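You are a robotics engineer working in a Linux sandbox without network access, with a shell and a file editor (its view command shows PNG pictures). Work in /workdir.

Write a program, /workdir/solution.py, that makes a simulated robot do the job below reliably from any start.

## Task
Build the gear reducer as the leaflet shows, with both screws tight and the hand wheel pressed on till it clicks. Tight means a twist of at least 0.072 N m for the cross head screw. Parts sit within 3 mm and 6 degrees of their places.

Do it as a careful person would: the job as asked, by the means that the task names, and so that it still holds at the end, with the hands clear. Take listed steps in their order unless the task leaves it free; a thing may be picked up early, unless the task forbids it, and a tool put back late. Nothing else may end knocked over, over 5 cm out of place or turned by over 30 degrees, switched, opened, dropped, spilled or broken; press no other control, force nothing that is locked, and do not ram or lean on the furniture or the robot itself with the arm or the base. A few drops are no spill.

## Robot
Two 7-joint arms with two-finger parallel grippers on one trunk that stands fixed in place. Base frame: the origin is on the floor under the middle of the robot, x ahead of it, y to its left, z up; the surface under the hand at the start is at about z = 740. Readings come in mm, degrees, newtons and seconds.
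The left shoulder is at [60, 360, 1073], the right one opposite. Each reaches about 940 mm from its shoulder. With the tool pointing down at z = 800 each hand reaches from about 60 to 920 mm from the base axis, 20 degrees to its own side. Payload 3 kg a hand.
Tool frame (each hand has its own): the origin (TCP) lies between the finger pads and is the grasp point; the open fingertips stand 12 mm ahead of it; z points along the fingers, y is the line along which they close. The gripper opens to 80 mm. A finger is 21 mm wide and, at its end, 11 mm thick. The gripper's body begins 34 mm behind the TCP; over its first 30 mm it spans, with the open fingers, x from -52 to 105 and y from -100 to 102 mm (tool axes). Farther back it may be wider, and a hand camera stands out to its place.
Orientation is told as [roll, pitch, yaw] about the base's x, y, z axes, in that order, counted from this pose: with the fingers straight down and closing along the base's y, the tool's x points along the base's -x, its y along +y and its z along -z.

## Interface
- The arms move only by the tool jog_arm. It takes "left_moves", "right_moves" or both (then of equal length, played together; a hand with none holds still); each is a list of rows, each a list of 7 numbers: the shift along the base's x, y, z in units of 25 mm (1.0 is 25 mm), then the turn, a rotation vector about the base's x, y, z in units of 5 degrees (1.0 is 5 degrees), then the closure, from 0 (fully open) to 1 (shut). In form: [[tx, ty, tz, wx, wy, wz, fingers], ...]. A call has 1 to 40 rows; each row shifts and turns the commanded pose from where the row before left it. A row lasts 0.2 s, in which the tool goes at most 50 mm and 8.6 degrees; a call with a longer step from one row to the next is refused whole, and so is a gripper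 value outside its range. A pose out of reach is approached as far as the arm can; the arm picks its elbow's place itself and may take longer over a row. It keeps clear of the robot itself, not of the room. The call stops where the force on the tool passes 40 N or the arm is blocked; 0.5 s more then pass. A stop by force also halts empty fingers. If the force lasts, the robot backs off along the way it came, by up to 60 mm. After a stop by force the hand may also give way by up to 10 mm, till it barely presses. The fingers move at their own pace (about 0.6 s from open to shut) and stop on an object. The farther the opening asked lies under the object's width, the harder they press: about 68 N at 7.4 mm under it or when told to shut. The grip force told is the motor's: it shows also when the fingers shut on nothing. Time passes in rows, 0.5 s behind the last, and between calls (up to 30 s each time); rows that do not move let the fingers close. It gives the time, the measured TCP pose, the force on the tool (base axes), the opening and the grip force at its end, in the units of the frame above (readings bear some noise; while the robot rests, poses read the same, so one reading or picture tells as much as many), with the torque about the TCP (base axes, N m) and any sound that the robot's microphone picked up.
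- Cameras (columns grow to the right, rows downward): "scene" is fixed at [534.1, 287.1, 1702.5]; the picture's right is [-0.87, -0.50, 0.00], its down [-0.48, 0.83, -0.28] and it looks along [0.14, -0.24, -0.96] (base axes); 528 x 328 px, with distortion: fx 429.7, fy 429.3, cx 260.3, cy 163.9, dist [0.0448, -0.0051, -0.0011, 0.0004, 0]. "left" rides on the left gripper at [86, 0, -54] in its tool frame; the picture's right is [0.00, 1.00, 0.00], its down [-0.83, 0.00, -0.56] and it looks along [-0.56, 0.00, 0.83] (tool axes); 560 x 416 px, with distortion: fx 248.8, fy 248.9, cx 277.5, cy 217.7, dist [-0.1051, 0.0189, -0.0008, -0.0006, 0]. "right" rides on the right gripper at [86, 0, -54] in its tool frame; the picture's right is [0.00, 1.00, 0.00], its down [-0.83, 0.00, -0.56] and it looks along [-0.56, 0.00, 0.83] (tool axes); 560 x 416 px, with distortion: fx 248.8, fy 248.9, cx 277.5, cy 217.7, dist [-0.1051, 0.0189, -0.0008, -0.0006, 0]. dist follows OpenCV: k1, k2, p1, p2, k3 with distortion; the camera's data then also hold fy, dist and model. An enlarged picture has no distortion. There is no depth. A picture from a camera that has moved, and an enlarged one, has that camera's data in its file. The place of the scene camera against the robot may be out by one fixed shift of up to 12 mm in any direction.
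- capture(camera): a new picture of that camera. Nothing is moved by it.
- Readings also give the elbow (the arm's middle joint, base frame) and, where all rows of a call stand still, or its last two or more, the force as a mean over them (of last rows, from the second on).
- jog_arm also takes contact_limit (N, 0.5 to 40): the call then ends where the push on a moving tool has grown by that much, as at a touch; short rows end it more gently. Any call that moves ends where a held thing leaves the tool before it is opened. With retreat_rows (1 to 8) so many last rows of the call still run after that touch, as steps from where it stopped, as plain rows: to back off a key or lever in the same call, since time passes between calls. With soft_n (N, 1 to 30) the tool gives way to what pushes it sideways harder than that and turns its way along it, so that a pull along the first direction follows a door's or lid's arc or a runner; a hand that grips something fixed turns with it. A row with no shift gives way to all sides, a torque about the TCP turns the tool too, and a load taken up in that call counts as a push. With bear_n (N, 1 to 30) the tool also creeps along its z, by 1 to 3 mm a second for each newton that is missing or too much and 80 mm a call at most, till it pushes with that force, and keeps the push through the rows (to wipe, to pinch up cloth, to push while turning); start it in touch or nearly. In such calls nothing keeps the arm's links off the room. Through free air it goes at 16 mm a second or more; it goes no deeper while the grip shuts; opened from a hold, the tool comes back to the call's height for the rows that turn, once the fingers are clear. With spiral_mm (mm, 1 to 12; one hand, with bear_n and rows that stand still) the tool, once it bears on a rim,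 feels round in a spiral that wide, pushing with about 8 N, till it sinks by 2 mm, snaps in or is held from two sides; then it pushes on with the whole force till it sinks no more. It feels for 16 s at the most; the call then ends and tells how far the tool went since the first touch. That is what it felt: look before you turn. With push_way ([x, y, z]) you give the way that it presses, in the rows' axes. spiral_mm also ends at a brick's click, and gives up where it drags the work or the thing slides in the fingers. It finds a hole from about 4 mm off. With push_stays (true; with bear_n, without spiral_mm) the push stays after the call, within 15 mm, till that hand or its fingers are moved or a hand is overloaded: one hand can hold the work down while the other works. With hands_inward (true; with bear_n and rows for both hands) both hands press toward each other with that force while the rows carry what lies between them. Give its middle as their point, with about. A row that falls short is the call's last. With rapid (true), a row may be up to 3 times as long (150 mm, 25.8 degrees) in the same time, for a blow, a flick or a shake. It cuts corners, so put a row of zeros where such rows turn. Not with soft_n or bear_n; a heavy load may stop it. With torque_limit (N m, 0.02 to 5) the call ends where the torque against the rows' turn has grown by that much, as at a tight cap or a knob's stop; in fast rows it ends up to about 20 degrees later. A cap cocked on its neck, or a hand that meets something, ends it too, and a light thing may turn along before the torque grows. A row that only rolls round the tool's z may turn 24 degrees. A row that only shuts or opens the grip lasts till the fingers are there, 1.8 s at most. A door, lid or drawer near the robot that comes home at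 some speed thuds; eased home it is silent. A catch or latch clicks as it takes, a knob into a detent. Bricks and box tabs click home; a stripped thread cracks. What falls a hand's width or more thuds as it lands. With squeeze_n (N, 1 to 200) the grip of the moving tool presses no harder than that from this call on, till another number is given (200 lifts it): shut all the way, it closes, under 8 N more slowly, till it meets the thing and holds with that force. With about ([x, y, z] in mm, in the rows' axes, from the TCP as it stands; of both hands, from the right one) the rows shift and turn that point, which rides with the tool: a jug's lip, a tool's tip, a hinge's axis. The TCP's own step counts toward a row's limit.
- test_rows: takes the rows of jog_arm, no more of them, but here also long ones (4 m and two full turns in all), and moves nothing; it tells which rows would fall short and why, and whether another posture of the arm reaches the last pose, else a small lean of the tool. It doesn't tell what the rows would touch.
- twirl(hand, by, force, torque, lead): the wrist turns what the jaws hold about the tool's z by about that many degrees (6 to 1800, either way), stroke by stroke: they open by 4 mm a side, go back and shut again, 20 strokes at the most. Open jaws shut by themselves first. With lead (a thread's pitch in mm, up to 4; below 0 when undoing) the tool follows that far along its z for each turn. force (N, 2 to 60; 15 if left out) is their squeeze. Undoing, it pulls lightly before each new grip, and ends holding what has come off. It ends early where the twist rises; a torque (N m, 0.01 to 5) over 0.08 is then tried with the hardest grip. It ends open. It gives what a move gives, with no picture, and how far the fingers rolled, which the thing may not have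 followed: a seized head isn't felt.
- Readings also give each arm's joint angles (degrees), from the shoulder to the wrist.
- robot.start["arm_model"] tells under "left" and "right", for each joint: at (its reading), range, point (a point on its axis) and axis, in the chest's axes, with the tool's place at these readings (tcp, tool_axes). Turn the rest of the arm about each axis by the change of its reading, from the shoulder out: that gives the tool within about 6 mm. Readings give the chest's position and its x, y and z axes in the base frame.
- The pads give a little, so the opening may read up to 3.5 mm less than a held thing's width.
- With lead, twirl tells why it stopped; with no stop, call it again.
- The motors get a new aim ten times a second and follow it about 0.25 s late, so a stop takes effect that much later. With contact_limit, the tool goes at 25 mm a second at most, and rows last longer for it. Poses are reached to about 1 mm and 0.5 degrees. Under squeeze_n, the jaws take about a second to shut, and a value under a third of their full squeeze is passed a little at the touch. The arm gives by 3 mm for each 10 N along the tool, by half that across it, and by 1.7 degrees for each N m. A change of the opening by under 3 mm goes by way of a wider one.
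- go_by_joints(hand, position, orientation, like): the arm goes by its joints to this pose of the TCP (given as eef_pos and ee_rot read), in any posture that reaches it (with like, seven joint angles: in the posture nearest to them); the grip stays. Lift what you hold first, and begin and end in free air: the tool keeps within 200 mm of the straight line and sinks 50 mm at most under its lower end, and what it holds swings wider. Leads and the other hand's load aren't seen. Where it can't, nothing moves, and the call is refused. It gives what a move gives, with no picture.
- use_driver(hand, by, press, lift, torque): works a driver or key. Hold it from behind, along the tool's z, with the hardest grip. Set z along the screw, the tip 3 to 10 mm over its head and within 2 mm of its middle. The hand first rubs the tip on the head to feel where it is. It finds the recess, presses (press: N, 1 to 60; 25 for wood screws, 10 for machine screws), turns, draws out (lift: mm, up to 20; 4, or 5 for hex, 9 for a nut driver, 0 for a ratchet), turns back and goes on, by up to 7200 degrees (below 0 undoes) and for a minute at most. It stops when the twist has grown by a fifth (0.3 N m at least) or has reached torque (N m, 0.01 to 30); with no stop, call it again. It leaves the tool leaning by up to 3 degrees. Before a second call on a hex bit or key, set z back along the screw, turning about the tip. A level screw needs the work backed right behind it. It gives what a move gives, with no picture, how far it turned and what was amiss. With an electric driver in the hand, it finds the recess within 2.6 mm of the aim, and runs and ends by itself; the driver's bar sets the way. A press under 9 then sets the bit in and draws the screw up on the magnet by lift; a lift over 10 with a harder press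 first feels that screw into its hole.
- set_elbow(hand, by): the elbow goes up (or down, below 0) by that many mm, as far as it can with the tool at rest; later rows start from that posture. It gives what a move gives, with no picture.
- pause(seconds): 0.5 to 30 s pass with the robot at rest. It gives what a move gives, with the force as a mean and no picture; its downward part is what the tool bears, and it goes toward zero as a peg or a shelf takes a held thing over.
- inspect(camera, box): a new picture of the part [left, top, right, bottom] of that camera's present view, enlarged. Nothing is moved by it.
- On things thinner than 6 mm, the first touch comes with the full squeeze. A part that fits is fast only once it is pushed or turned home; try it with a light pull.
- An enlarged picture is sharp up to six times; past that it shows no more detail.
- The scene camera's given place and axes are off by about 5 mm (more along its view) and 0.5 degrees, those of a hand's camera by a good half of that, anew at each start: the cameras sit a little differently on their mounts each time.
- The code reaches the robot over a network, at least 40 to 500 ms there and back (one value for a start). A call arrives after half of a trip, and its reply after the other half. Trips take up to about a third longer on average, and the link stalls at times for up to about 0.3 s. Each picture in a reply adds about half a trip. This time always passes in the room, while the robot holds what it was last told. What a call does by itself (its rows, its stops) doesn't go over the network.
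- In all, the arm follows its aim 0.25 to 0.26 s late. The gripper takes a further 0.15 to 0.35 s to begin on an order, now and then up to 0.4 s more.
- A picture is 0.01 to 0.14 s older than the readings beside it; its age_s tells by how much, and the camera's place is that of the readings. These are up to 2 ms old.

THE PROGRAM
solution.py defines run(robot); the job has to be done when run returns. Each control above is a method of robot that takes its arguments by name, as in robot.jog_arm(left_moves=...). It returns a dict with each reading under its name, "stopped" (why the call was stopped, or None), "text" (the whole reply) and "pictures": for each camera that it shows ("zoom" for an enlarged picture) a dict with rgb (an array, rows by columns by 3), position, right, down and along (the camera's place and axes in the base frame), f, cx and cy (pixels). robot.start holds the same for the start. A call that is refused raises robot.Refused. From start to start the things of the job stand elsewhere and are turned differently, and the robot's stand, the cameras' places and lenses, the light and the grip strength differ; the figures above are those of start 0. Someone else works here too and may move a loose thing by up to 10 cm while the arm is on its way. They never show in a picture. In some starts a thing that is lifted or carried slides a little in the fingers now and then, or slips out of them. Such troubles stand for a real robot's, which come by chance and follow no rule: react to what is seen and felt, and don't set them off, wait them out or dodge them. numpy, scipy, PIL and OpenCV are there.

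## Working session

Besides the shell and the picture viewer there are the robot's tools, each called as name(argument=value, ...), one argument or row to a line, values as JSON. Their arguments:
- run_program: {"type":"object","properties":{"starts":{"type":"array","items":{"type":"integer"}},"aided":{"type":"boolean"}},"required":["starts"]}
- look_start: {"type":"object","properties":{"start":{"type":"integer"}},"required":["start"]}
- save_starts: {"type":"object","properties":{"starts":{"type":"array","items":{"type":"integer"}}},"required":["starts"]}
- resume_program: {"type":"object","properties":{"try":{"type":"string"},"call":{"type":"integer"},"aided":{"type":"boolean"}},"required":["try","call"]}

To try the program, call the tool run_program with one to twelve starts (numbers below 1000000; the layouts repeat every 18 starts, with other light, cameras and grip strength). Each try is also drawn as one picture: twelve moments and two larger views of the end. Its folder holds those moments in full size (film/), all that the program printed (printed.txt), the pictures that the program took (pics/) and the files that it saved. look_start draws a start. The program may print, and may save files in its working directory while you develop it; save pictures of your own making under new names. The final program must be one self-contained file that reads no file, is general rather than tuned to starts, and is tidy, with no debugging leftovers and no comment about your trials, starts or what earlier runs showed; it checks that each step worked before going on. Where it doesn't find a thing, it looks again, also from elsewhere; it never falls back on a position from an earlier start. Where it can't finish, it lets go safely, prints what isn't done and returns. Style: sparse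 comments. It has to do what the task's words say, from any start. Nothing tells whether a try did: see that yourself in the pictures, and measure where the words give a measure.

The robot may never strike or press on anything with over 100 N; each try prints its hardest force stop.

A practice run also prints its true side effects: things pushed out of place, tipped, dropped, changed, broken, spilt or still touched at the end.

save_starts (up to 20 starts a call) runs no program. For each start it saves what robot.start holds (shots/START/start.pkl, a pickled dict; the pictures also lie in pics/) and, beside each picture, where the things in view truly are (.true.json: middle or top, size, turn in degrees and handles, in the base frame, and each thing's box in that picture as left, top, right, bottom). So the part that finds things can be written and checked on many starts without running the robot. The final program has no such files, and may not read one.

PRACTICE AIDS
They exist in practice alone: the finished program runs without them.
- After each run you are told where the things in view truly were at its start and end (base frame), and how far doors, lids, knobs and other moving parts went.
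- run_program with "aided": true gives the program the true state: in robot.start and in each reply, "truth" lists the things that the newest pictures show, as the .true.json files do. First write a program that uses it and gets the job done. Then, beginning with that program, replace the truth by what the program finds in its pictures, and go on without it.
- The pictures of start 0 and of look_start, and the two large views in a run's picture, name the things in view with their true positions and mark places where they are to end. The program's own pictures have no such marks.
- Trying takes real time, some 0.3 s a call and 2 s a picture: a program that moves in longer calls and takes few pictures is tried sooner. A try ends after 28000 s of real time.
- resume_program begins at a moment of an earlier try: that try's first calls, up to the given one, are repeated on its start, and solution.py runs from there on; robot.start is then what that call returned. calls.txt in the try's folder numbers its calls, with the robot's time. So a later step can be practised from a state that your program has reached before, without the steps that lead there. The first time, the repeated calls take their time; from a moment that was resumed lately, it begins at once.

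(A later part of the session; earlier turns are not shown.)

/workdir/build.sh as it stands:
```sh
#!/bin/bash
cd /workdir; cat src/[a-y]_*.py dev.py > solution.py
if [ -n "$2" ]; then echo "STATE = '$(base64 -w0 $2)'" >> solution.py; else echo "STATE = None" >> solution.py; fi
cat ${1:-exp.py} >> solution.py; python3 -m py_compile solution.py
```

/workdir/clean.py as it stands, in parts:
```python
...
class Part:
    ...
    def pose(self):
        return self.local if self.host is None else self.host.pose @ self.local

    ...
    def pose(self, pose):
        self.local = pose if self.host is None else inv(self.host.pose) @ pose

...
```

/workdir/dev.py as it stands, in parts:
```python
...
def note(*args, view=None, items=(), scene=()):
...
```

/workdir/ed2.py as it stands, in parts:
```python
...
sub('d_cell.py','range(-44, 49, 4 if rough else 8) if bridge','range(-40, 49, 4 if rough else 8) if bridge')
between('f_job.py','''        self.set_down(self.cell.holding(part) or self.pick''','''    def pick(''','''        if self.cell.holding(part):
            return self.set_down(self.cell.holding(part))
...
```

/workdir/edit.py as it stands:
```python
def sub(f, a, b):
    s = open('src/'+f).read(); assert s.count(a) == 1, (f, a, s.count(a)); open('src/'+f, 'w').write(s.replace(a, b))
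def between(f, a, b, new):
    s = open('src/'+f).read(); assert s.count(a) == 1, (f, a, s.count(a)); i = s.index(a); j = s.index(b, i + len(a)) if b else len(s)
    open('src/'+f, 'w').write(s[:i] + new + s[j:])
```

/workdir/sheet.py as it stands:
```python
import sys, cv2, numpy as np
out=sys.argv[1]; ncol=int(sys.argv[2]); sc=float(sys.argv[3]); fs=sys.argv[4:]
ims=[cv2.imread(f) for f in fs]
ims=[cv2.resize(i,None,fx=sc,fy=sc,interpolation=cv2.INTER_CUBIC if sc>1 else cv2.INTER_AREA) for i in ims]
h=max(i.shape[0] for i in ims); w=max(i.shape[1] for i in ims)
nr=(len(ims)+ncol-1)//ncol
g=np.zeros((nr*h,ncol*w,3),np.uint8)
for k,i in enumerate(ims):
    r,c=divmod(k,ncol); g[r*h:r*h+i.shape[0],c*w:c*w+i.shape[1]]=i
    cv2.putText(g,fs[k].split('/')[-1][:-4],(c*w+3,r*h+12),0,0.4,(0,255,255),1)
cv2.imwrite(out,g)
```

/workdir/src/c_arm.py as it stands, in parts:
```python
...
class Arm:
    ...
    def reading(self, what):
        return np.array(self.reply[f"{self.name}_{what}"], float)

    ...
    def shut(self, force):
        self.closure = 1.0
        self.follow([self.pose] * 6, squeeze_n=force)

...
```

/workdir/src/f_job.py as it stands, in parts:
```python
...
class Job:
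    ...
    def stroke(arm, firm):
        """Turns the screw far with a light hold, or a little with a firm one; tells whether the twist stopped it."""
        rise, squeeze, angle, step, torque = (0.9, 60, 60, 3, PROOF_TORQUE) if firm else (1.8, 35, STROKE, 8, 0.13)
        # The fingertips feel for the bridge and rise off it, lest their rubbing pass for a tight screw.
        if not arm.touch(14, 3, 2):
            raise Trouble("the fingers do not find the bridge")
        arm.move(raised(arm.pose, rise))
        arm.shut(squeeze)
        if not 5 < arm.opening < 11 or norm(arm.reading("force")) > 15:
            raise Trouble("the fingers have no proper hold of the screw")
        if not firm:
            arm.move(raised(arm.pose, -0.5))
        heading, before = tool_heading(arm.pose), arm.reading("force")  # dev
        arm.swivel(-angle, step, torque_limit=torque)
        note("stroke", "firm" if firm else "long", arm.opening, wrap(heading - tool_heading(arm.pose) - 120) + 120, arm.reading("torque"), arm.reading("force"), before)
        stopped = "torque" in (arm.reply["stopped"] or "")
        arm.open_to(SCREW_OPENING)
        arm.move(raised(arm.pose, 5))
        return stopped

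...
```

```bash
cd /workdir && cat src/d_cell.py; ls runs/039_start500; cat runs/039_start500/printed.txt; tail -n 150 runs/039_start500/calls.txt | cut -c1-150
```

```text
# ---------------------------------------------------------------- the work place

WORK_AREA = np.array([[540.0, -564.0], [1100.0, 660.0]])
GRID = np.stack(np.meshgrid(*[np.arange(low, high, 4.0) for low, high in WORK_AREA.T], indexing="ij"), -1)


class Cell:
    """What is known of the table, and how the hands get about on it."""

    def __init__(self, robot):
        self.arms = [Arm(robot, "left"), Arm(robot, "right")]
        self.base, self.holder = Part(BASE), Part(HOLDER)
        bushes = [Part(BUSH, seat=Seat(x, PLATE - 9, 9)) for x in AXLES]
        shafts = [Part(kind, frame([slot, 0, 4]), self.holder, Seat(x, FLANGE_TOP - 12, 12))
                  for kind, slot, x in zip((INPUT_SHAFT, SHORT_SHAFT, SHORT_SHAFT), HOLDER_SLOTS, AXLES)]
        keyed = range(0, 360, 60)
        double = Part(DOUBLE_GEAR, seat=Seat(AXLES[1], FLANGE_TOP, 48, keyed, shafts[1]))
        spacer = Part(SPACER, seat=Seat(AXLES[2], FLANGE_TOP, 48, drop=3))
        pinion = Part(PINION, seat=Seat(AXLES[0], FLANGE_TOP, 66, keyed, shafts[0], (double, (26, 0.5), (14, 0))))
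        output = Part(OUTPUT_GEAR, seat=Seat(AXLES[2], FLANGE_TOP + SPACER.height, 35, keyed, shafts[2],
                                             (double, (14, 0), (26, 0.5))))
        bridge = Part(BRIDGE, seat=Seat(0, POST_TOP, 29, [0]))
        screws = [Part(SCREW, frame([slot, 0, 9]), self.holder, Seat(x, POST_TOP - 1, 9, drop=1.5))
                  for slot, x in zip(HOLDER_SLOTS[3:], POSTS)]
        wheel = Part(WHEEL, seat=Seat(AXLES[0], FLANGE_TOP + 52, 14))
        self.kit = [*bushes, *shafts, spacer, double, pinion, output, bridge, *screws, wheel]
        self.parts = [self.base, self.holder, *sorted(self.kit, key=lambda part: -part.kind.size)]
        self.floor_plan = np.zeros(GRID.shape[:2], int)
        self.clutter = np.zeros((0, 3))

    def every(self, kind):
        return [part for part in self.parts if part.kind is kind]

    def holding(self, part):
        return next((arm for arm in self.arms if arm.part is part), None)

    def handier(self, point):
        """The arm that reaches the point with ease; if both do, the one that is at work."""
        pose = frame(point, DOWNWARD)
        return max(self.arms, key=lambda arm: min(arm.spare_reach(pose), 60) + arm.pose[0, 3] / 100)

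    def group(self, host, without=()):
        """The part with all that rides on it, as one shape."""
        riders = [(part.kind.shape, part.local) for part in self.parts if part.host is host and part not in without]
        return Group([(host.kind.shape, np.eye(4)), *riders]) if riders else host.kind.shape

    def others(self, point, radius, without=()):
        return [part for part in self.parts if part.known and part not in without
                and norm((part.middle - point)[:2]) < radius + part.kind.size / 2]

    def cloud(self, point, radius, without=()):
        clouds = [carry(part.pose, part.kind.cloud) for part in self.others(point, radius, without)]
        cloud = np.concatenate([self.clutter, *clouds])
        return cloud[np.hypot(*(cloud - point)[:, :2].T) < radius]

    def bears(self, part, pose):
        """Whether the table or another part would bear the part in that pose."""
        points = carry(pose, part.kind.cloud)
        gaps = [cKDTree(carry(other.pose, other.kind.cloud)).query(points)[0].min()
                for other in self.others(pose[:3, 3], part.kind.size, [part])]
        return min([points[:, 2].min() - TABLE, *gaps]) < 7

    def skyline(self, more=()):
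        """A tree of the points that stand high over the table."""
        cloud = np.concatenate([self.cloud(GRID[0, 0] @ np.eye(2, 3), np.inf), *more])
        return cKDTree(cloud[cloud[:, 2] > TABLE + 25][::6])

    def scene(self, arm, point, without=()):
        """What may hide things near the point from that hand's camera."""
        near = [(part.kind.shape, part.pose) for part in self.others(point, 60, without)]
        held = [(arm.part.kind.shape, arm.pose @ inv(arm.hold))] if arm.loaded else []
        return [(Hand(arm.opening), arm.pose), *held, *near]

    def park(self, arm):
        goal = frame([430, 450 * arm.side, 960], tool_turn(0))
        if norm(difference(goal, arm.pose)[:3]) > 20:
            self.fly(arm, goal)

    def travel(self, arm, goal):
        self.park(self.arms[self.arms[0] is arm])
        self.fly(arm, goal)

    def fly(self, arm, goal):
        """Up, across at the lowest height that clears everything, and down."""
        boxes = hand_boxes(max(arm.opening, 80 * (1 - arm.closure)))
        if arm.loaded:
            load = carry(inv(arm.hold), arm.part.kind.cloud)
            boxes = np.concatenate([boxes, [[load.min(0), load.max(0)]]])
        start = arm.pose
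        way = difference(goal, start)
        cloud = self.cloud(start[:3, 3] + way[:3] / 2, norm(way[:2]) / 2 + 170)
        floor = TABLE + (42 if norm(way[:2]) > 25 or norm(way[3:]) > 20 else 0)
        best = (-np.inf, [])
        for height in min(start[2, 3], goal[2, 3]) + np.arange(0, 170, 10):
            ends = [raised(pose, max(0, height - pose[2, 3])) for pose in (start, goal)]
            path = [ends[0], *arm.line(*ends, pace=12, ease=False)]
            room = min(min(clearance(pose, boxes, cloud), lowest(pose, boxes) - floor + 12) for pose in path)
            if room > best[0] + 1:
                best = (room, ends)
            if room > 12:
                break
        if best[0] < 1:
            raise Trouble(f"there is no free way for the {arm.name} hand")
        stops = [start, *best[1], goal]
        arm.go(*[b for a, b in zip(stops, stops[1:]) if norm(difference(a, b)) > 0.01])

    @staticmethod
    def crowding(tool, opening, cloud, target):
        """How awkward a pose of the hand is for the room round it and for the camera's view of the target."""
        boxes = hand_boxes(opening)
        floor = lowest(tool, boxes)
        cloud = cloud[cloud[:, 2] > floor - 0.8]
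        gap = clearance(tool, boxes, cloud) if floor > TABLE else 0
        if gap < 1.5 or any(clearance(raised(tool, lift), boxes, cloud, 1.5) < 1.5 for lift in (12, 28)):
            return np.inf
        way = carry(tool, MOUNT[:3, 3]) + 20 * UP - target
        along = (cloud - target) @ way / norm(way)
        aside = np.square(cloud[along > 14] - target).sum(1) - along[along > 14] ** 2
        return 20 / gap + (15 - np.sqrt(np.abs(aside).min(initial=225))) / 4

    def plan(self, part, rough=False, arms=None, pose=None, foresee=False):
        """A good (cost, arm, hold, grip) for taking the part to its seat, or roughly, only to set it down.
        With foresee, the gear train is counted as if it stood already."""
        kind, arms, pose = part.kind, arms or self.arms, part.pose if pose is None else pose
        seat = raised(self.base.pose @ part.seat.local, part.seat.drop)
        earlier = self.kit[:self.kit.index(part)] if foresee else []
        train = [carry(self.base.pose @ other.seat.local, other.kind.cloud) for other in earlier]
        here = np.concatenate([self.cloud(carry(pose, kind.middle), 200, [part]), *train])
        there = self.cloud(seat[:3, 3], 200, [part])
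        grips, penalties, pitches, styles = hold_styles(kind, rough)
        spins, misfits = map(np.array, zip(*kind.spins.items()))
        tools = pose @ np.array([frame(turn=spin) for spin in spins])[:, None] @ styles
        leans = np.abs(np.degrees(np.arcsin(np.clip(tools[..., 2, :2], -1, 1))))
        costs = penalties + misfits[:, None] + part.doubt(tools) + leans[..., 1] / 2 + leans[..., 1] ** 2 / 40
        costs += np.maximum(leans[..., 0], abs(pitches) * (not rough)) / 3
        costs[lowest(tools, hand_boxes(20)) < TABLE + 0.1] = np.inf
        tall = self.skyline(train)
        costs = np.array([costs + arm.strain(tools, tall) + abs(arm.twist(tools) - arm.twist(arm.pose)) / 200
                          for arm in arms])

        @functools.cache
        def crowding_there(style, spin):
            goal = seat @ frame(turn=spin) @ styles[style]
            return self.crowding(goal, grips[style].width + 6, there, carry(seat, kind.middle)) + part.doubt(goal)

        @functools.cache
        def arrivals(arm, style, spins):
            goals = seat @ np.array([frame(turn=spin) for spin in spins]) @ styles[style]
            ends = [strain + (strain < np.inf and crowding_there(style, spin))
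                    for strain, spin in zip(arm.strain(goals, tall), spins)]
            return np.array(ends), arm.twist(goals)

        best = (np.inf, None, None, None)
        for number, turn, style in zip(*np.unravel_index(np.argsort(costs, axis=None), costs.shape)):
            cost, arm, spin, tool = costs[number, turn, style], arms[number], spins[turn], tools[turn, style]
            if cost + 2.6 >= 0.8 * best[0]:
                break
            if rough:
                cost += 1.3
            else:
                ends, twists = arrivals(arm, style, tuple(sorted((spin + turn) % 360 for turn in part.seat.turns)))
                cost += (ends + abs(twists - arm.twist(tool)) / 200).min()
            if cost + 1.3 < best[0]:
                cost += self.crowding(tool, grips[style].width + 10, here, carry(pose, grips[style].point))
                if cost < best[0]:
                    best = (cost, arm, frame(turn=spin) @ styles[style], grips[style])
        return best

    def awkwardness(self, arm, part, hold, grip, goals):
        """What it costs the hand to bring the part, held so, to each of these poses."""
        cloud, tools = self.cloud(goals[0][:3, 3], 200, [part]), np.array(goals) @ hold
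        costs = arm.strain(tools, self.skyline()) + part.doubt(tools)
        costs += abs(arm.twist(tools) - arm.twist(arm.pose)) / 200
        for i in np.flatnonzero(costs < np.inf):
            costs[i] += self.crowding(tools[i], grip.width + 6, cloud, carry(goals[i], part.kind.middle))
        return costs

    def landings(self, arm, part, hold, grip, near):
        """Some (cost, pose) for the part, held so, on free places of the table and as upright as can be."""
        kind, yaw = part.kind, yaw_of(self.base.pose)
        things = cKDTree(np.r_[self.cloud(near, 2000, [part])[:, :2], GRID[self.floor_plan <= 0]])
        base = cKDTree(carry(self.base.pose, BASE.cloud)[:, :2])

        def cramped(points):
            room = things.query(points[..., :2])[0].min(-1)
            spare = np.minimum(room, base.query(points[..., :2])[0].min(-1) - 50)
            return np.where(room > 8, np.maximum(0, 70 - spare) ** 2 / 150, np.inf)

        points = GRID[::5, ::5].reshape(-1, 2)
        penalty = (cramped(points[:, None] + polar(np.linspace(-1, 1, 7) * kind.radius, yaw))
                   + np.abs(points[:, 0] - 660) / 14 + np.linalg.norm(points - near[:2], axis=1) / 80
                   + np.maximum(0, np.linalg.norm(points - arm.shoulder[:2], axis=1) - 720) / 5)
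        spots = []
        for i in np.argsort(penalty)[:400]:
            if len(spots) < 10 and all(norm(points[i] - points[other]) > 50 for other in spots):
                spots.append(i)
        headings = np.arange(-45, 46, 15) if kind is BRIDGE else np.arange(0, 360, 15)
        releases, found = sorted(zip(*release_poses(kind, hold, grip)), key=first)[:12], []
        for i in spots:
            spot, best = frame([*points[i], TABLE], yaw), (np.inf, None)
            for cost, pose in releases:
                if cost + penalty[i] + 2 >= best[0]:
                    break
                goals = np.array([spot @ frame(turn=heading) @ pose for heading in headings])
                costs = cost + penalty[i] + self.awkwardness(arm, part, hold, grip, goals)
                costs += cramped(np.array([carry(goal, kind.cloud[::len(kind.cloud) // 40]) for goal in goals])) / 2
                # A lying part whose top points away could not be taken from that side.
                costs += 12 * np.maximum(0, goals[:, :2, 2] @ polar(1, arm.bearing(spot)))
                costs += (kind is BRIDGE) * abs(headings) / 10
                best = min(best, (costs.min(), goals[np.argmin(costs)]), key=first)
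            found += [best] * int(best[0] < np.inf)
        return sorted(found, key=first)

    def touches(self, part):
        """Some (cost, arm, pose, opening) for pinching a part anyhow, or for bearing on its top with shut fingers."""
        own, cloud, tall = carry(part.pose, part.kind.cloud), self.cloud(part.middle, 200, [part]), self.skyline()
        floor, top = own[:, 2].min(), own[:, 2].max()
        crest, found = own[own[:, 2] > top - 1.5].mean(0), []
        styles = itertools.product(range(0, 360, 15), range(-42, 43, 14), (True, False), (0, 1, -1))
        for heading, pitch, pinch, aside in styles:
            turn = tool_turn(heading, pitch)
            span = (own - part.middle) @ turn[:, 1]
            if pinch:
                opening, level = round(np.ptp(span) + 10), max(floor + 1.6, part.middle[2] - 8)
                spot = part.middle + turn @ [4 * aside, (span.min() + span.max()) / 2, 0]
            else:
                opening, level = 0, top
                spot = crest + aside * part.kind.size / 4 * part.pose[:3, 0 if part.kind is BRIDGE else 2]
            if opening > 76 or (pinch and part.kind in (BRIDGE, *SHAFTS)):
                continue
            tool = frame(spot - turn @ [np.clip(-turn[2, 0] * (14 if pinch else 99), -9, 9), 0, 12], turn)
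            tool = raised(tool, level - lowest(tool, hand_boxes(opening)[:6]))
            strain, arm = min(((arm.strain(tool, tall), arm) for arm in self.arms), key=first)
            if strain < np.inf and (not pinch or clearance(tool, hand_boxes(opening), own, 1) == 1):
                cost = strain + abs(pitch) / 7 + 3 * abs(aside) + 15 * (not pinch) + part.doubt(tool)
                found.append((cost + self.crowding(tool, opening, cloud, spot), arm, tool, opening))
        return sorted((touch for touch in found if touch[0] < np.inf), key=first)

    def way_out(self, part):
        """For a part that no hold fits: one of the touches, and a level shift that leads to where a hold does."""
        own, cloud, tall = carry(part.pose, part.kind.cloud), self.cloud(part.middle, 330, [part]), self.skyline()
        floor, own = own[:, 2].min(), own[::1 + len(own) // 80, :2]
        things = cKDTree(np.r_[cloud[:, :2], GRID[self.floor_plan <= 0]])
        walls = cKDTree(cloud[cloud[:, 2] > floor + 2, :2])
        shifts = np.array([[*polar(length, way), 0] for length in (40, 70, 100, 130) for way in range(0, 360, 15)])
        ends, shares = part.middle + shifts, np.linspace(0, 1, 12)
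        room = things.query(own + shifts[:, None, :2])[0]
        costs = (np.maximum(0, 25 - room).mean(1) + np.maximum(0, 130 - tall.query(ends + 40 * UP)[0]) / 8
                 + np.abs(ends[:, 0] - 680) / 20 + np.linalg.norm(shifts, axis=1) / 30)
        touches, found = self.touches(part)[:40], []
        for shift in (shifts[i] for i in np.argsort(costs) if room[i].min() > 3 and ends[i, 0] > 575):
            rubs = (walls.query(own + shares[:, None, None] * shift[:2])[0] < 2).sum(1)
            for cost, arm, tool, opening in touches:
                end = shifted(tool, shift + (TABLE - floor) * UP)
                path = [end] if opening else [shifted(tool, share * shift) for share in shares]
                if ((opening or rubs.max() <= rubs[0] + 1) and arm.strain(end, tall) < np.inf
                        and all(clearance(pose, hand_boxes(opening), cloud, 1.5) == 1.5 for pose in path)):
                    ahead = self.plan(part, True, pose=shifted(part.pose, end[:3, 3] - tool[:3, 3]))[0]
                    found.append((cost + min(ahead, 150) + len(found), arm, tool, opening, end[:3, 3] - tool[:3, 3]))
                    break
            if len(found) == 8:
                break
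        if not found:
            part.forget()
            raise Trouble(f"there is no way to take the {part.kind.name}")
        return min(found, key=first)[1:]


def lying(kind, turns):
    """The poses of a part that touches level ground at the origin when it is turned so."""
    poses = np.tile(np.eye(4), (len(turns), 1, 1))
    poses[:, :3, :3] = turns
    poses[:, :3, 3] = -np.c_[(turns @ kind.middle)[:, :2], (turns[:, 2] @ kind.cloud.T).min(1)]
    return poses


def settled(kind, pose, upright=7):
    """A part's pose without the small errors that resting on the table rules out."""
    turn = pose[:3, :3]
    if carry(pose, kind.cloud)[:, 2].min() > TABLE + 3:
        return swung(pose, kind.middle, rotvec(turn_between(pose[:3, 2], UP))) if lean_of(pose) < 1.5 else pose
    if lean_of(pose) < upright:
        turn = rot([0, 0, yaw_of(pose)])
    elif kind is not BRIDGE:
        turn = turn @ rot([0, 0, wrap(np.degrees(np.arctan2(pose[2, 1], pose[2, 0])), 360 / len(kind.spins))])
    return shifted(lying(kind, turn[None])[0], [*carry(pose, kind.middle)[:2], TABLE])


def release_poses(kind, hold, grip):
    """Costs and poses for letting a part, held so, go on level ground; it is to come to rest upright if it can."""
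    stands, lean = 0 in kind.rests, tool_lean(hold)
    tilts = np.arange(0 if stands else -90, 181, 3)
    rests = kind.rests[np.abs(abs(tilts[:, None]) - kind.rests).argmin(1)]
    poses = lying(kind, rot(-np.outer(tilts, unit(lean) if norm(lean) > 4 else hold[:3, 1])))
    tools, fall = raised(poses @ hold, TABLE), abs(abs(tilts) - rests)
    free = (lowest(tools, hand_boxes(grip.width + 6)) > TABLE + 0.1) & wrist_clear(tools)
    free &= fall <= (24 if stands else 45)
    return (fall / 2 + (rests - kind.rests[0]) / 1.5)[free], poses[free]


@functools.cache
def hold_styles(kind, rough):
    """Ways to hold a part, but for the spin about its axis: grips, penalties, pitches and tool poses in the
    part's frame. Rough ones only serve to set it down, and are the worse the less upright they can do so."""
    bridge, stands = kind is BRIDGE, 0 in kind.rests
    rolls = [0] if not rough else range(-24, 25, 2) if bridge else range(-12, 13, 6)
    offsets = [0] if not bridge else range(-80, 81, 20) if rough else (0, 18, -18, 36, -36)
    steepest = 176 if rough else 56 if stands else 80
    pitches = range(-40, 49, 4 if rough else 8) if bridge else range(-steepest, steepest + 1, 8)
    found = []
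    for grip in kind.grips[:1] if stands and not rough else kind.grips:
        depths = sorted({grip.ahead, *[depth for depth in (6, 7.5, 9, 10.5) if depth > grip.ahead]})
        sides = [0] if bridge else (0, 3, -3, 6, -6)
        for pitch, roll, offset, ahead, side in itertools.product(pitches, rolls, offsets, depths, sides):
            contact = ahead + grip.width / 2 * np.sin(np.radians(abs(roll)))
            if (roll and (side or contact > 12.5 or abs(pitch) > 50)) or (side and not pitch):
                continue
            penalty = abs(offset) / 8 + abs(side) / 3 + (ahead - grip.ahead) / 3 + 3 * max(0, contact - 9.8)
            penalty += 6 * (grip is not kind.grips[0])
            turn = rot([roll, 0, 0]) @ tool_turn(0, pitch)
            tool = frame(grip.point + [offset, 0, 0] - turn @ [side, 0, ahead], turn)
            if rough:
                penalty += release_poses(kind, tool, grip)[0].min(initial=np.inf) * 0.75
            if penalty < np.inf and clearance(tool, hand_boxes(grip.width + 5), kind.cloud, 0.5) == 0.5:
                found.append((grip, penalty, pitch, tool))
    grips, *columns = zip(*found)
    return grips, *map(np.array, columns)
calls.txt
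film
film.png
pics
printed.txt
solution.py
Trying again: the double gear is not where it was.
Trying again: the fingers have no proper hold of the screw.
Trying again: the fingers have no proper hold of the screw.
Trying again: the fingers have no proper hold of the screw.
Trying again: the fingers have no proper hold of the screw.
Stopped, since the fingers have no proper hold of the screw. Not done: starting the first screw, tightening the second screw, tightening the first screw, pressing on the hand wheel.
209 498.3 s jog_arm
210 501.7 s jog_arm
211 502.7 s jog_arm
212 506.1 s jog_arm
213 507.9 s jog_arm
214 508.2 s inspect
215 510.6 s jog_arm
216 512.6 s jog_arm
217 512.9 s inspect
218 519.3 s jog_arm
219 522.7 s jog_arm
220 523.0 s inspect
221 530.3 s jog_arm
222 531.9 s jog_arm
223 533.9 s jog_arm
224 536.3 s jog_arm
225 538.0 s jog_arm
226 542.1 s jog_arm
227 542.3 s inspect
228 543.5 s inspect
229 545.1 s inspect
230 547.8 s jog_arm
231 549.8 s jog_arm
232 550.8 s jog_arm
233 554.1 s jog_arm
234 555.9 s jog_arm
235 556.2 s inspect
236 558.7 s jog_arm
237 560.7 s jog_arm
238 561.0 s inspect
239 567.4 s jog_arm
240 567.7 s inspect
241 569.1 s jog_arm
242 570.7 s jog_arm
243 572.9 s jog_arm
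244 575.3 s jog_arm
245 577.1 s jog_arm
246 581.9 s jog_arm
247 582.2 s inspect
248 583.0 s inspect
249 586.2 s jog_arm
250 588.0 s jog_arm
251 592.4 s jog_arm
252 594.2 s jog_arm
253 594.5 s inspect
254 597.0 s jog_arm
255 599.0 s jog_arm
256 599.3 s inspect
257 606.9 s jog_arm
258 610.9 s jog_arm
259 611.2 s inspect
260 612.7 s jog_arm
261 614.2 s jog_arm
262 616.2 s jog_arm
263 618.6 s jog_arm
264 620.4 s jog_arm
265 624.0 s jog_arm
266 624.3 s inspect
267 625.1 s inspect
268 628.2 s jog_arm
269 631.2 s jog_arm
270 633.0 s jog_arm
271 633.3 s inspect
272 635.3 s jog_arm
273 637.3 s jog_arm
274 637.6 s inspect
275 642.2 s jog_arm
276 642.5 s inspect
277 644.0 s jog_arm
278 645.6 s jog_arm
279 647.6 s jog_arm
280 650.0 s jog_arm
281 651.8 s jog_arm
282 655.5 s jog_arm
283 655.8 s inspect
284 656.6 s inspect
285 659.4 s jog_arm
286 662.2 s jog_arm
287 664.0 s jog_arm
288 664.3 s inspect
289 666.5 s jog_arm
290 668.5 s jog_arm
291 668.8 s inspect
292 674.2 s jog_arm
293 674.5 s inspect
294 677.7 s jog_arm
295 678.7 s jog_arm
296 680.3 s jog_arm
297 681.2 s jog_arm
298 683.8 s jog_arm
299 685.0 s jog_arm
300 692.0 s jog_arm
301 693.8 s jog_arm
302 694.7 s jog_arm
303 701.3 s jog_arm
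304 703.1 s jog_arm
305 704.1 s jog_arm
306 706.9 s jog_arm
307 708.7 s jog_arm
308 710.5 s jog_arm
309 710.8 s inspect
310 713.8 s jog_arm
311 714.1 s inspect
312 717.2 s jog_arm
313 718.2 s jog_arm
314 719.8 s jog_arm
315 720.8 s jog_arm
316 723.4 s jog_arm
317 724.4 s jog_arm
318 727.4 s jog_arm
319 729.2 s jog_arm
320 730.2 s jog_arm
321 733.0 s jog_arm
322 735.0 s jog_arm
323 735.9 s jog_arm
324 738.7 s jog_arm
325 740.5 s jog_arm
326 742.3 s jog_arm
327 742.6 s inspect
328 745.6 s jog_arm
329 745.9 s inspect
330 749.1 s jog_arm
331 750.1 s jog_arm
332 751.7 s jog_arm
333 752.7 s jog_arm
334 755.6 s jog_arm
335 757.6 s jog_arm
336 759.4 s jog_arm
337 759.7 s inspect
338 762.7 s jog_arm
339 763.0 s inspect
340 766.0 s jog_arm
341 766.9 s jog_arm
342 768.5 s jog_arm
343 769.5 s jog_arm
344 772.5 s jog_arm
345 774.2 s jog_arm
346 776.0 s jog_arm
347 776.3 s inspect
348 779.3 s jog_arm
349 779.6 s inspect
350 782.5 s jog_arm
351 783.5 s jog_arm
352 784.9 s jog_arm
353 785.9 s jog_arm
354 788.5 s jog_arm
355 790.3 s jog_arm
356 792.1 s jog_arm
357 792.4 s inspect
358 797.6 s jog_arm
```

```bash
cd /workdir && ./build.sh exp0.py && python3 sheet.py /tmp/s500.png 3 0.8 runs/039_start500/pics/{288,291,293,309,311,327,329,337,339}_zoom.png; ls runs/039_start500/pics | tail -n 20
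```

```text
336_zoom.json
336_zoom.png
353_zoom.json
353_zoom.png
355_zoom.json
355_zoom.png
372_zoom.json
372_zoom.png
374_zoom.json
374_zoom.png
382_zoom.json
382_zoom.png
384_zoom.json
384_zoom.png
392_zoom.json
392_zoom.png
394_zoom.json
394_zoom.png
403_zoom.json
403_zoom.png[ WARN:0@0.044] global loadsave.cpp:275 findDecoder imread_('runs/039_start500/pics/291_zoom.png'): can't open/read file: check file path/integrity
[ WARN:0@0.057] global loadsave.cpp:275 findDecoder imread_('runs/039_start500/pics/309_zoom.png'): can't open/read file: check file path/integrity
[ WARN:0@0.057] global loadsave.cpp:275 findDecoder imread_('runs/039_start500/pics/311_zoom.png'): can't open/read file: check file path/integrity
[ WARN:0@0.058] global loadsave.cpp:275 findDecoder imread_('runs/039_start500/pics/327_zoom.png'): can't open/read file: check file path/integrity
[ WARN:0@0.058] global loadsave.cpp:275 findDecoder imread_('runs/039_start500/pics/329_zoom.png'): can't open/read file: check file path/integrity
[ WARN:0@0.058] global loadsave.cpp:275 findDecoder imread_('runs/039_start500/pics/337_zoom.png'): can't open/read file: check file path/integrity
[ WARN:0@0.058] global loadsave.cpp:275 findDecoder imread_('runs/039_start500/pics/339_zoom.png'): can't open/read file: check file path/integrity
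Traceback (most recent call last):
  File "/workdir/sheet.py", line 4, in <module>
    ims=[cv2.resize(i,None,fx=sc,fy=sc,interpolation=cv2.INTER_CUBIC if sc>1 else cv2.INTER_AREA) for i in ims]
         ~~~~~~~~~~^^^^^^^^^^^^^^^^^^^^^^^^^^^^^^^^^^^^^^^^^^^^^^^^^^^^^^^^^^^^^^^^^^^^^^^^^^^^^^
cv2.error: OpenCV(4.12.0) /io/opencv/modules/imgproc/src/resize.cpp:4208: error: (-215:Assertion failed) !ssize.empty() in function 'resize'
```

View /tmp/s500.png

```text
The path /tmp/s500.png does not exist. Please provide a valid path.
```

```bash
cd /workdir && wc -l runs/039_start500/calls.txt; ls runs/039_start500/pics/*.png | tail -n 16; python3 sheet.py /tmp/s500.png 3 0.8 $(ls runs/039_start500/pics/*_zoom.png | tail -n 12)
```

```text
358 runs/039_start500/calls.txt
runs/039_start500/pics/316_zoom.png
runs/039_start500/pics/318_zoom.png
runs/039_start500/pics/325_zoom.png
runs/039_start500/pics/326_zoom.png
runs/039_start500/pics/330_zoom.png
runs/039_start500/pics/334_zoom.png
runs/039_start500/pics/336_zoom.png
runs/039_start500/pics/353_zoom.png
runs/039_start500/pics/355_zoom.png
runs/039_start500/pics/372_zoom.png
runs/039_start500/pics/374_zoom.png
runs/039_start500/pics/382_zoom.png
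runs/039_start500/pics/384_zoom.png
runs/039_start500/pics/392_zoom.png
runs/039_start500/pics/394_zoom.png
runs/039_start500/pics/403_zoom.png
```

View /tmp/s500.png

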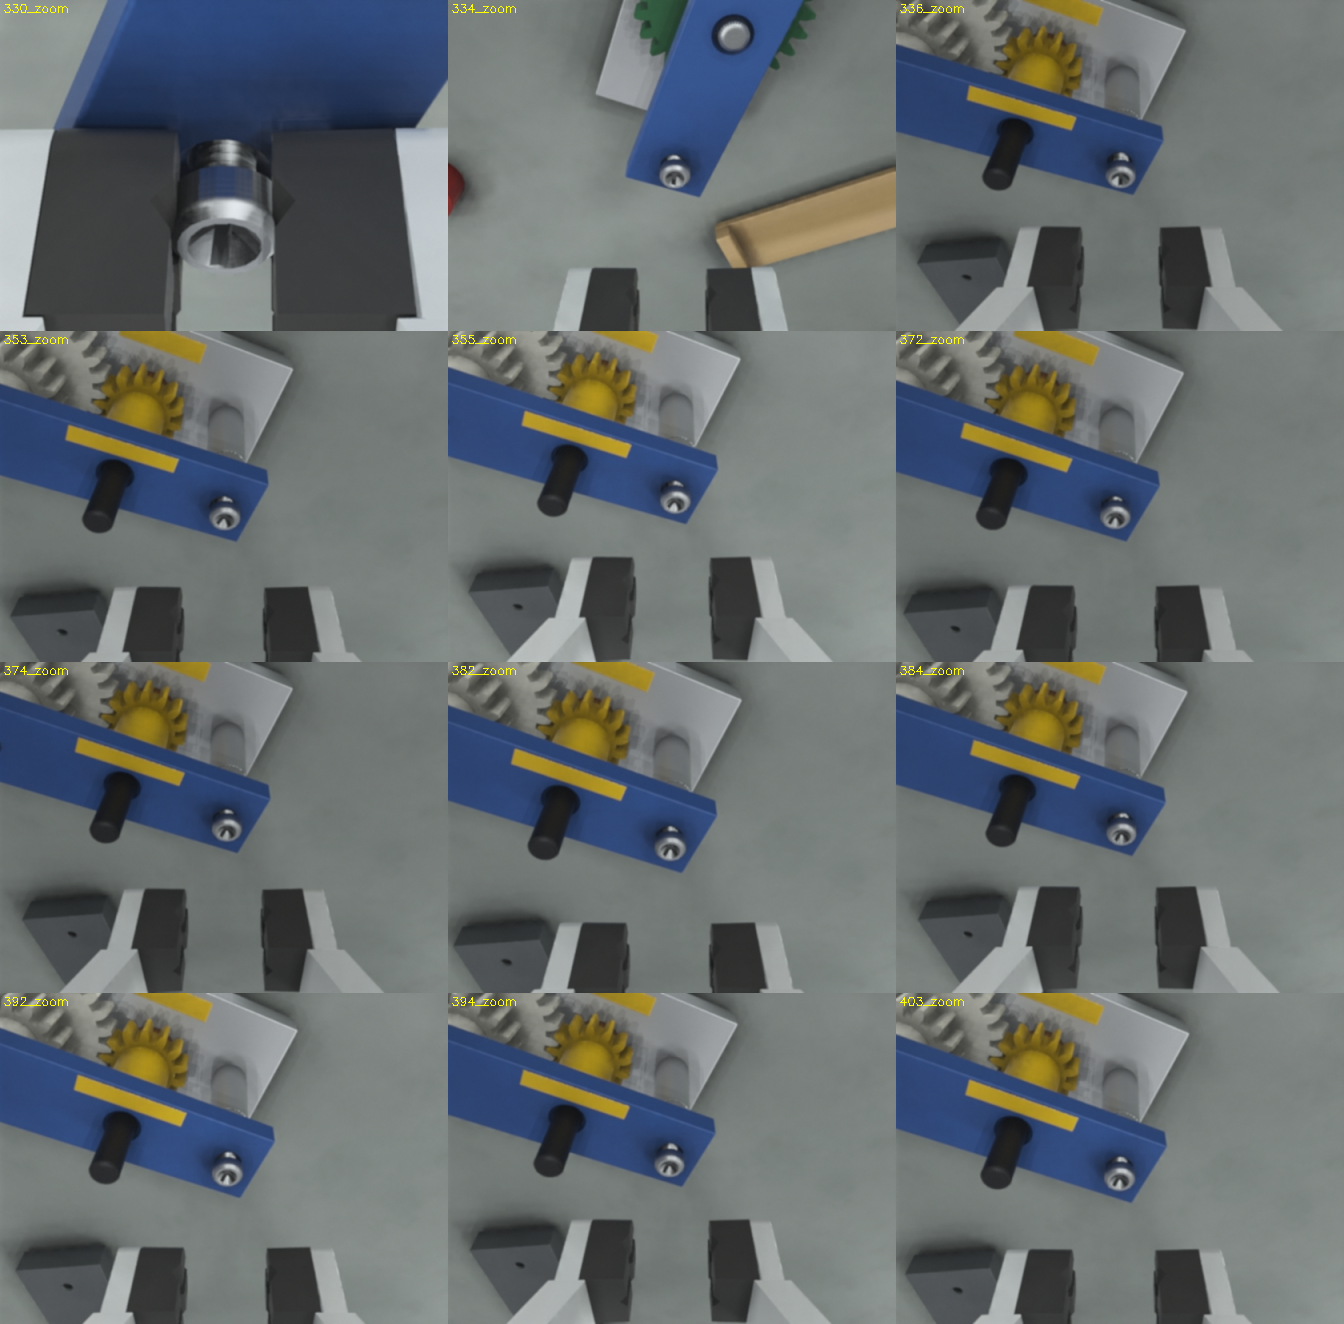

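```bash
cd /workdir && python3 - <<'E'
from edit import *
sub('f_job.py','''        arm.shut(squeeze)
        if not 5''','''        note("before grip", arm.opening, arm.reading("force"), arm.reading("eef_pos"), arm.pose[:3, 3], arm.reply[f"{arm.name}_joint angles"])
        arm.shut(squeeze)
        note("screw grip", arm.opening, arm.reading("force"), arm.reading("torque"), arm.reading("eef_pos"), arm.reading("ee_rot"))
        if not 5''')
E
./build.sh exp0.py; cat lg.sh; cat strip.py
```

```text
#!/bin/bash
# lg.sh dir from to
sed -e 's/  */ /g' -e 's/\[ /[/g' $1/log.txt | awk -v a="$2" -v b="$3" '{ if (match($0,/^\[[0-9]+s/)) t=substr($0,2,RLENGTH-2)+0; if (t>=a && t<=b) print }' | cut -c1-${4:-190}
import ast, glob, sys
src = "".join(open(f).read() for f in sorted(glob.glob("src/[a-y]_*.py")))
tree = ast.parse(src); drop = set()
def is_dev(e):
    if isinstance(e, ast.IfExp): return is_dev(e.body)
    return isinstance(e, ast.Call) and isinstance(e.func, ast.Name) and e.func.id in ("note", "show_truth", "keep_examine")
for n in ast.walk(tree):
    if isinstance(n, ast.Expr) and is_dev(n.value): drop |= set(range(n.lineno, n.end_lineno + 1))
lines = [l for i, l in enumerate(src.split("\n"), 1) if i not in drop and not l.rstrip().endswith("# dev")]
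out = "\n".join(lines)
open(sys.argv[1] if len(sys.argv) > 1 else "solution.py", "w").write(out)
tree = ast.parse(out)
for fn in ast.walk(tree):
    if isinstance(fn, ast.FunctionDef):
        st = {n.id for n in ast.walk(fn) if isinstance(n, ast.Name) and isinstance(n.ctx, ast.Store)} | {a.arg for a in fn.args.args}
        ld = {n.id for n in ast.walk(fn) if isinstance(n, ast.Name) and isinstance(n.ctx, ast.Load)}
        un = st - ld - {"_", "self"}
        if un: print("unused in", fn.name, un)
names = [n.name for n in ast.walk(tree) if isinstance(n, (ast.FunctionDef, ast.ClassDef))] + [t.id for n in tree.body if isinstance(n, ast.Assign) for t in ast.walk(n) if isinstance(t, ast.Name) and isinstance(t.ctx, ast.Store)]
import re
for n in set(names):
    if len(re.findall(r"\b" + n + r"\b", out)) < 2 and not n.startswith("__") and n != "run": print("never used", n)
for i, l in enumerate(lines, 1):
    if len(l) > 120: print("long", i, len(l))
print(len(lines), "lines")
```

run_program(
  starts=[500],
  aided=true,
)

```text
start 500: the program ran to its end; ended at 750 s after 346 calls; force stops 0; side effects: none; picture: runs/040_start500/film.png
truly, at the start (base frame, mm): reducer base middle [688.0, 63.0, 769.0], turned -57.0 degrees; flanged bush middle [702.0, 224.0, 748.0], turned -93.0 degrees; input shaft middle [896.0, 336.0, 783.0], turned -119.0 degrees; flanged bush middle [712.0, 269.0, 748.0], turned -92.0 degrees; short shaft middle [875.0, 299.0, 774.0], turned -119.0 degrees; flanged bush middle [682.0, 369.0, 748.0], turned -61.0 degrees; short shaft middle [854.0, 262.0, 774.0], turned -119.0 degrees; pinion gear middle [575.0, 174.0, 757.0], turned -65.0 degrees; double gear middle [602.0, 301.0, 757.0], turned -73.0 degrees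; gear spacer middle [694.0, -96.0, 747.0], turned -119.0 degrees; output gear middle [626.0, -216.0, 751.0], turned -59.0 degrees; bearing bridge middle [852.0, 17.0, 758.0], turned -102.0 degrees; cross head screw middle [811.0, 187.0, 757.0], turned -119.0 degrees; hand wheel middle [705.0, -141.0, 749.0], turned -94.0 degrees; cross screwdriver middle [798.0, -316.0, 755.0], turned 14.0 degrees
truly, at the end (base frame, mm): reducer base middle [689.0, 66.0, 769.0], turned -57.0 degrees; flanged bush middle [664.0, 106.0, 754.0], turned -109.0 degrees; input shaft middle [664.0, 105.0, 789.0], turned -164.0 degrees; flanged bush middle [686.0, 72.0, 754.0], turned -100.0 degrees; short shaft middle [686.0, 72.0, 780.0], turned -57.0 degrees; flanged bush middle [708.0, 38.0, 754.0], turned -57.0 degrees; short shaft middle [708.0, 38.0, 780.0], turned -112.0 degrees; pinion gear middle [664.0, 106.0, 780.0], turned -101.0 degrees; double gear middle [686.0, 72.0, 779.0], turned -117.0 degrees; gear spacer middle [708.0, 38.0, 769.0], turned -115.0 degrees; output gear middle [708.0, 38.0, 786.0], turned -52.0 degrees; bearing bridge middle [690.0, 66.0, 803.0], turned -57.0 degrees; cross head screw middle [646.0, 134.0, 806.0], turned 24.0 degrees; cross head screw middle [733.0, -1.0, 806.0], turned -139.0 degrees; hand wheel middle [705.0, -141.0, 749.0], turned -94.0 degrees; cross screwdriver middle [798.0, -316.0, 755.0], turned 14.0 degrees
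[678s] Trying again: the fingers have no proper hold of the screw.
[695s] Trying again: the fingers have no proper hold of the screw.
[712s] Trying again: the fingers have no proper hold of the screw.
[724s] SLIP screw [647.0, 134.3, 825.8]
[728s] Trying again: the fingers have no proper hold of the screw.
[740s] SLIP screw [645.4, 134.1, 825.3]
[744s] Stopped, since the fingers have no proper hold of the screw. Not done: starting the first screw, tightening the second screw, tightening the first screw, pressing on the hand wheel.
```

```bash
cd /workdir && ./lg.sh runs/040_start500 630 750 260
```

```text
[630s #282] bear 5 [0.8 1.39 -0.31 -0.17 -0.25 -0.08] [0.4 -1.3 4.4]
[632s #284] n099 in hand screw 0.82 [-0.07 -0. -0.38 -0.3 0.49 0.01]
[632s #284] landed [-1.21 1.52 1.57 0.07 0.44 0.01]
[636s #287] n100 base 0.63 [0.83 1.93 0.88 0.11 0.19 -0.32]
[636s #287] n101 lift screw 0.77 0.00 [0.15 0.09 -0.41 0.25 0.62 0.01]
 truth reducer base [689.0, 65.0, 769.0] foot/top [740.0, 799.0] yaw -57.0 tilt 0
 truth cross head screw [733.0, -2.0, 806.0] foot/top [798.0, 814.0] yaw -138.0 tilt 0
[636s #287] ===== starting the first screw
[642s #289] n102 base 0.68 [0.63 2.02 -1.23 0. 0.52 0.22]
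 <jog_arm #292> stopped in row 3 (left hand): the force on the tool changed by as much as was asked; the commanded pose now lies on the row's line, as far along as the tool got
 at [646.2, 133.1, 823.7] [0.0, -0.1, 53.5] F [0.5, 0.3, 0.5] T [-0.02, 0.01, 0.01] 19.5
[649s #293] before grip 19.50 [0.3 -0.7 -0.2] [646.2 132.8 824.2] [646.45 133.33 825.5 ] [27.7, 34.0, -6.6, 109.3, 6.2, 37.1, 70.9]
[652s #294] screw grip 7.20 [0.6 -0.4 0.1] [0.02 -0.02 -0.03] [646.2 132.8 824.3] [0.1 -0.1 53.5]
[660s #296] stroke long 7.50 240.00 [0.05 -0.01 0.01] [-1.9 3.7 0.4] [0.6 0.6 0.3]
 <jog_arm #300> stopped in row 6 (left hand): the force on the tool changed by as much as was asked; the commanded pose now lies on the row's line, as far along as the tool got
 at [646.6, 133.5, 823.3] [0.2, 0.4, 53.6] F [-0.8, 0.5, 0.6] T [0.01, -0.03, 0.0] 19.4
[672s #301] before grip 19.40 [0.1 0.7 0.1] [647. 132. 825.3] [645.88 133.21 825.1 ] [27.3, 34.0, -6.3, 109.1, 6.3, 37.6, 70.6]
[675s #302] screw grip 0.20 [-0.7 -0.4 1. ] [0.03 0.02 0. ] [645.9 133. 825.7] [0.2 0.2 53.6]
[678s #305] n103 base 0.67 [-0.46 0.52 -1.63 0.29 0.74 -0.41]
[678s #305] n104 lift screw 0.74 3.00 [-0.26 0.19 2.83 -0.19 -0.38 0.02]
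 truth reducer base [689.0, 66.0, 769.0] foot/top [740.0, 799.0] yaw -57.0 tilt 0
 truth cross head screw [646.0, 133.0, 806.0] foot/top [798.0, 814.0] yaw 17.0 tilt 0
!!!!! Trying again: the fingers have no proper hold of the screw.
[682s #307] n105 base 0.67 [-0.92 -0. -0.41 0.05 0.81 0.14]
 <jog_arm #310> stopped in row 4 (left hand): the force on the tool changed by as much as was asked; the commanded pose now lies on the row's line, as far along as the tool got
 at [647.0, 134.5, 824.5] [0.0, -0.1, 54.2] F [0.7, -1.2, 0.6] T [0.0, 0.02, -0.01] 19.0
[689s #311] before grip 19.00 [0.3 0.2 -1.2] [647.4 133.2 825. ] [647.11 133.84 826.3 ] [27.6, 34.0, -6.7, 109.1, 6.0, 37.2, 71.3]
[692s #312] screw grip 0.00 [0.6 0.3 -0.1] [-0.05 0.01 -0.01] [647.3 133.3 825. ] [0. -0.1 54.2]
[695s #315] n106 base 0.66 [-1.19 -0.68 -0.3 -0.09 0.7 -0.34]
[695s #315] n107 lift screw 0.74 3.00 [-0.18 0.14 2.71 -0.03 -0.23 0.03]
 truth reducer base [689.0, 66.0, 769.0] foot/top [740.0, 799.0] yaw -57.0 tilt 0
 truth cross head screw [646.0, 133.0, 806.0] foot/top [798.0, 814.0] yaw 17.0 tilt 0
!!!!! Trying again: the fingers have no proper hold of the screw.
[699s #317] n108 base 0.68 [-1. -0.47 -0.95 -0.13 0.67 -0.09]
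 <jog_arm #320> stopped in row 3 (left hand): the force on the tool changed by as much as was asked; the commanded pose now lies on the row's line, as far along as the tool got
 at [646.5, 134.6, 822.1] [-0.1, -0.2, 53.6] F [-0.5, 0.3, 0.1] T [-0.01, -0.01, 0.01] 19.3
[706s #321] before grip 19.30 [-0.3 -0.5 0.1] [647. 133.6 825.7] [646.77 133.22 823.9 ] [27.5, 34.0, -6.6, 109.3, 5.9, 37.1, 70.9]
[708s #322] screw grip 0.20 [0.1 0.6 1.1] [0. 0.03 0. ] [645.8 134.7 825.2] [-0.1 -0.2 53.6]
[712s #325] n109 base 0.67 [-0.25 0.47 -0.48 -0.17 0.72 0.31]
[712s #325] n110 lift screw 0.75 3.00 [-0.22 0.15 2.6 0.01 -0.39 0.04]
 truth reducer base [689.0, 66.0, 769.0] foot/top [740.0, 799.0] yaw -57.0 tilt 0
 truth cross head screw [646.0, 133.0, 806.0] foot/top [798.0, 814.0] yaw 16.0 tilt 0
!!!!! Trying again: the fingers have no proper hold of the screw.
[715s #327] n111 base 0.69 [-0.75 0.53 -0.6 -0.04 0.55 -0.27]
 <jog_arm #330> stopped in row 4 (left hand): the force on the tool changed by as much as was asked; the commanded pose now lies on the row's line, as far along as the tool got
 at [647.2, 134.5, 824.6] [0.0, 0.3, 54.2] F [-0.4, -0.4, -0.1] T [-0.02, -0.02, -0.02] 19.0
[722s #331] before grip 19.00 [-1.7 0.4 0.1] [646.8 135.7 825.6] [647.45 134.38 826.4 ] [27.3, 34.1, -6.5, 109.1, 6.5, 37.4, 70.8]
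 <jog_arm #332> stopped in row 4 (left hand): the held thing left the tool; the commanded pose is now the measured one
 at [647.0, 134.3, 825.8] [0.2, 0.3, 53.9] F [-0.5, 0.1, 0.5] T [-0.01, -0.03, 0.03] 0.1
[724s #332] screw grip 0.10 [-0.5 0.1 0.5] [-0.01 -0.03 0.03] [647. 134.3 825.8] [0.2 0.3 53.9]
[728s #335] n112 base 0.68 [-1.44 0.2 0.61 -0.23 0.33 -0. ]
[728s #335] n113 lift screw 0.72 3.00 [0.03 -0.01 2.73 0.12 0.24 -0.06]
 truth reducer base [689.0, 66.0, 769.0] foot/top [740.0, 799.0] yaw -57.0 tilt 0
 truth cross head screw [646.0, 133.0, 806.0] foot/top [798.0, 814.0] yaw 18.0 tilt 0
!!!!! Trying again: the fingers have no proper hold of the screw.
[731s #337] n114 base 0.70 [-0.09 -0.65 -0.2 -0.33 0.33 0.07]
 <jog_arm #340> stopped in row 3 (left hand): the force on the tool changed by as much as was asked; the commanded pose now lies on the row's line, as far along as the tool got
 at [647.3, 133.7, 823.5] [0.0, -0.2, 53.8] F [0.2, -0.3, 0.8] T [0.03, -0.01, 0.03] 19.0
[738s #341] before grip 19.00 [0.6 -0.2 0. ] [646.2 134. 825.2] [646.43 134.51 825.3 ] [27.6, 34.0, -6.7, 109.3, 6.0, 37.0, 71.2]
 <jog_arm #342> stopped in row 3 (left hand): the held thing left the tool; the commanded pose is now the measured one
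 at [645.4, 134.1, 825.3] [0.0, -0.3, 53.8] F [0.0, 0.0, 1.0] T [-0.01, -0.03, 0.0] 0.0
[740s #342] screw grip 0.00 [0. 0. 1.] [-0.01 -0.03 0. ] [645.4 134.1 825.3] [0. -0.3 53.8]
[744s #345] n115 base 0.67 [-0.3 -0.39 -0.39 0.06 0.52 0.25]
[744s #345] n116 lift screw 0.74 3.00 [-0.14 0.12 2.81 -0.11 -0.07 0.03]
 truth reducer base [689.0, 66.0, 769.0] foot/top [740.0, 799.0] yaw -57.0 tilt 0
 truth cross head screw [646.0, 134.0, 806.0] foot/top [798.0, 814.0] yaw 24.0 tilt 0
!!!!! Stopped, since the fingers have no proper hold of the screw. Not done: starting the first screw, tightening the second screw, tightening the first screw, pressing on the hand wheel.
```

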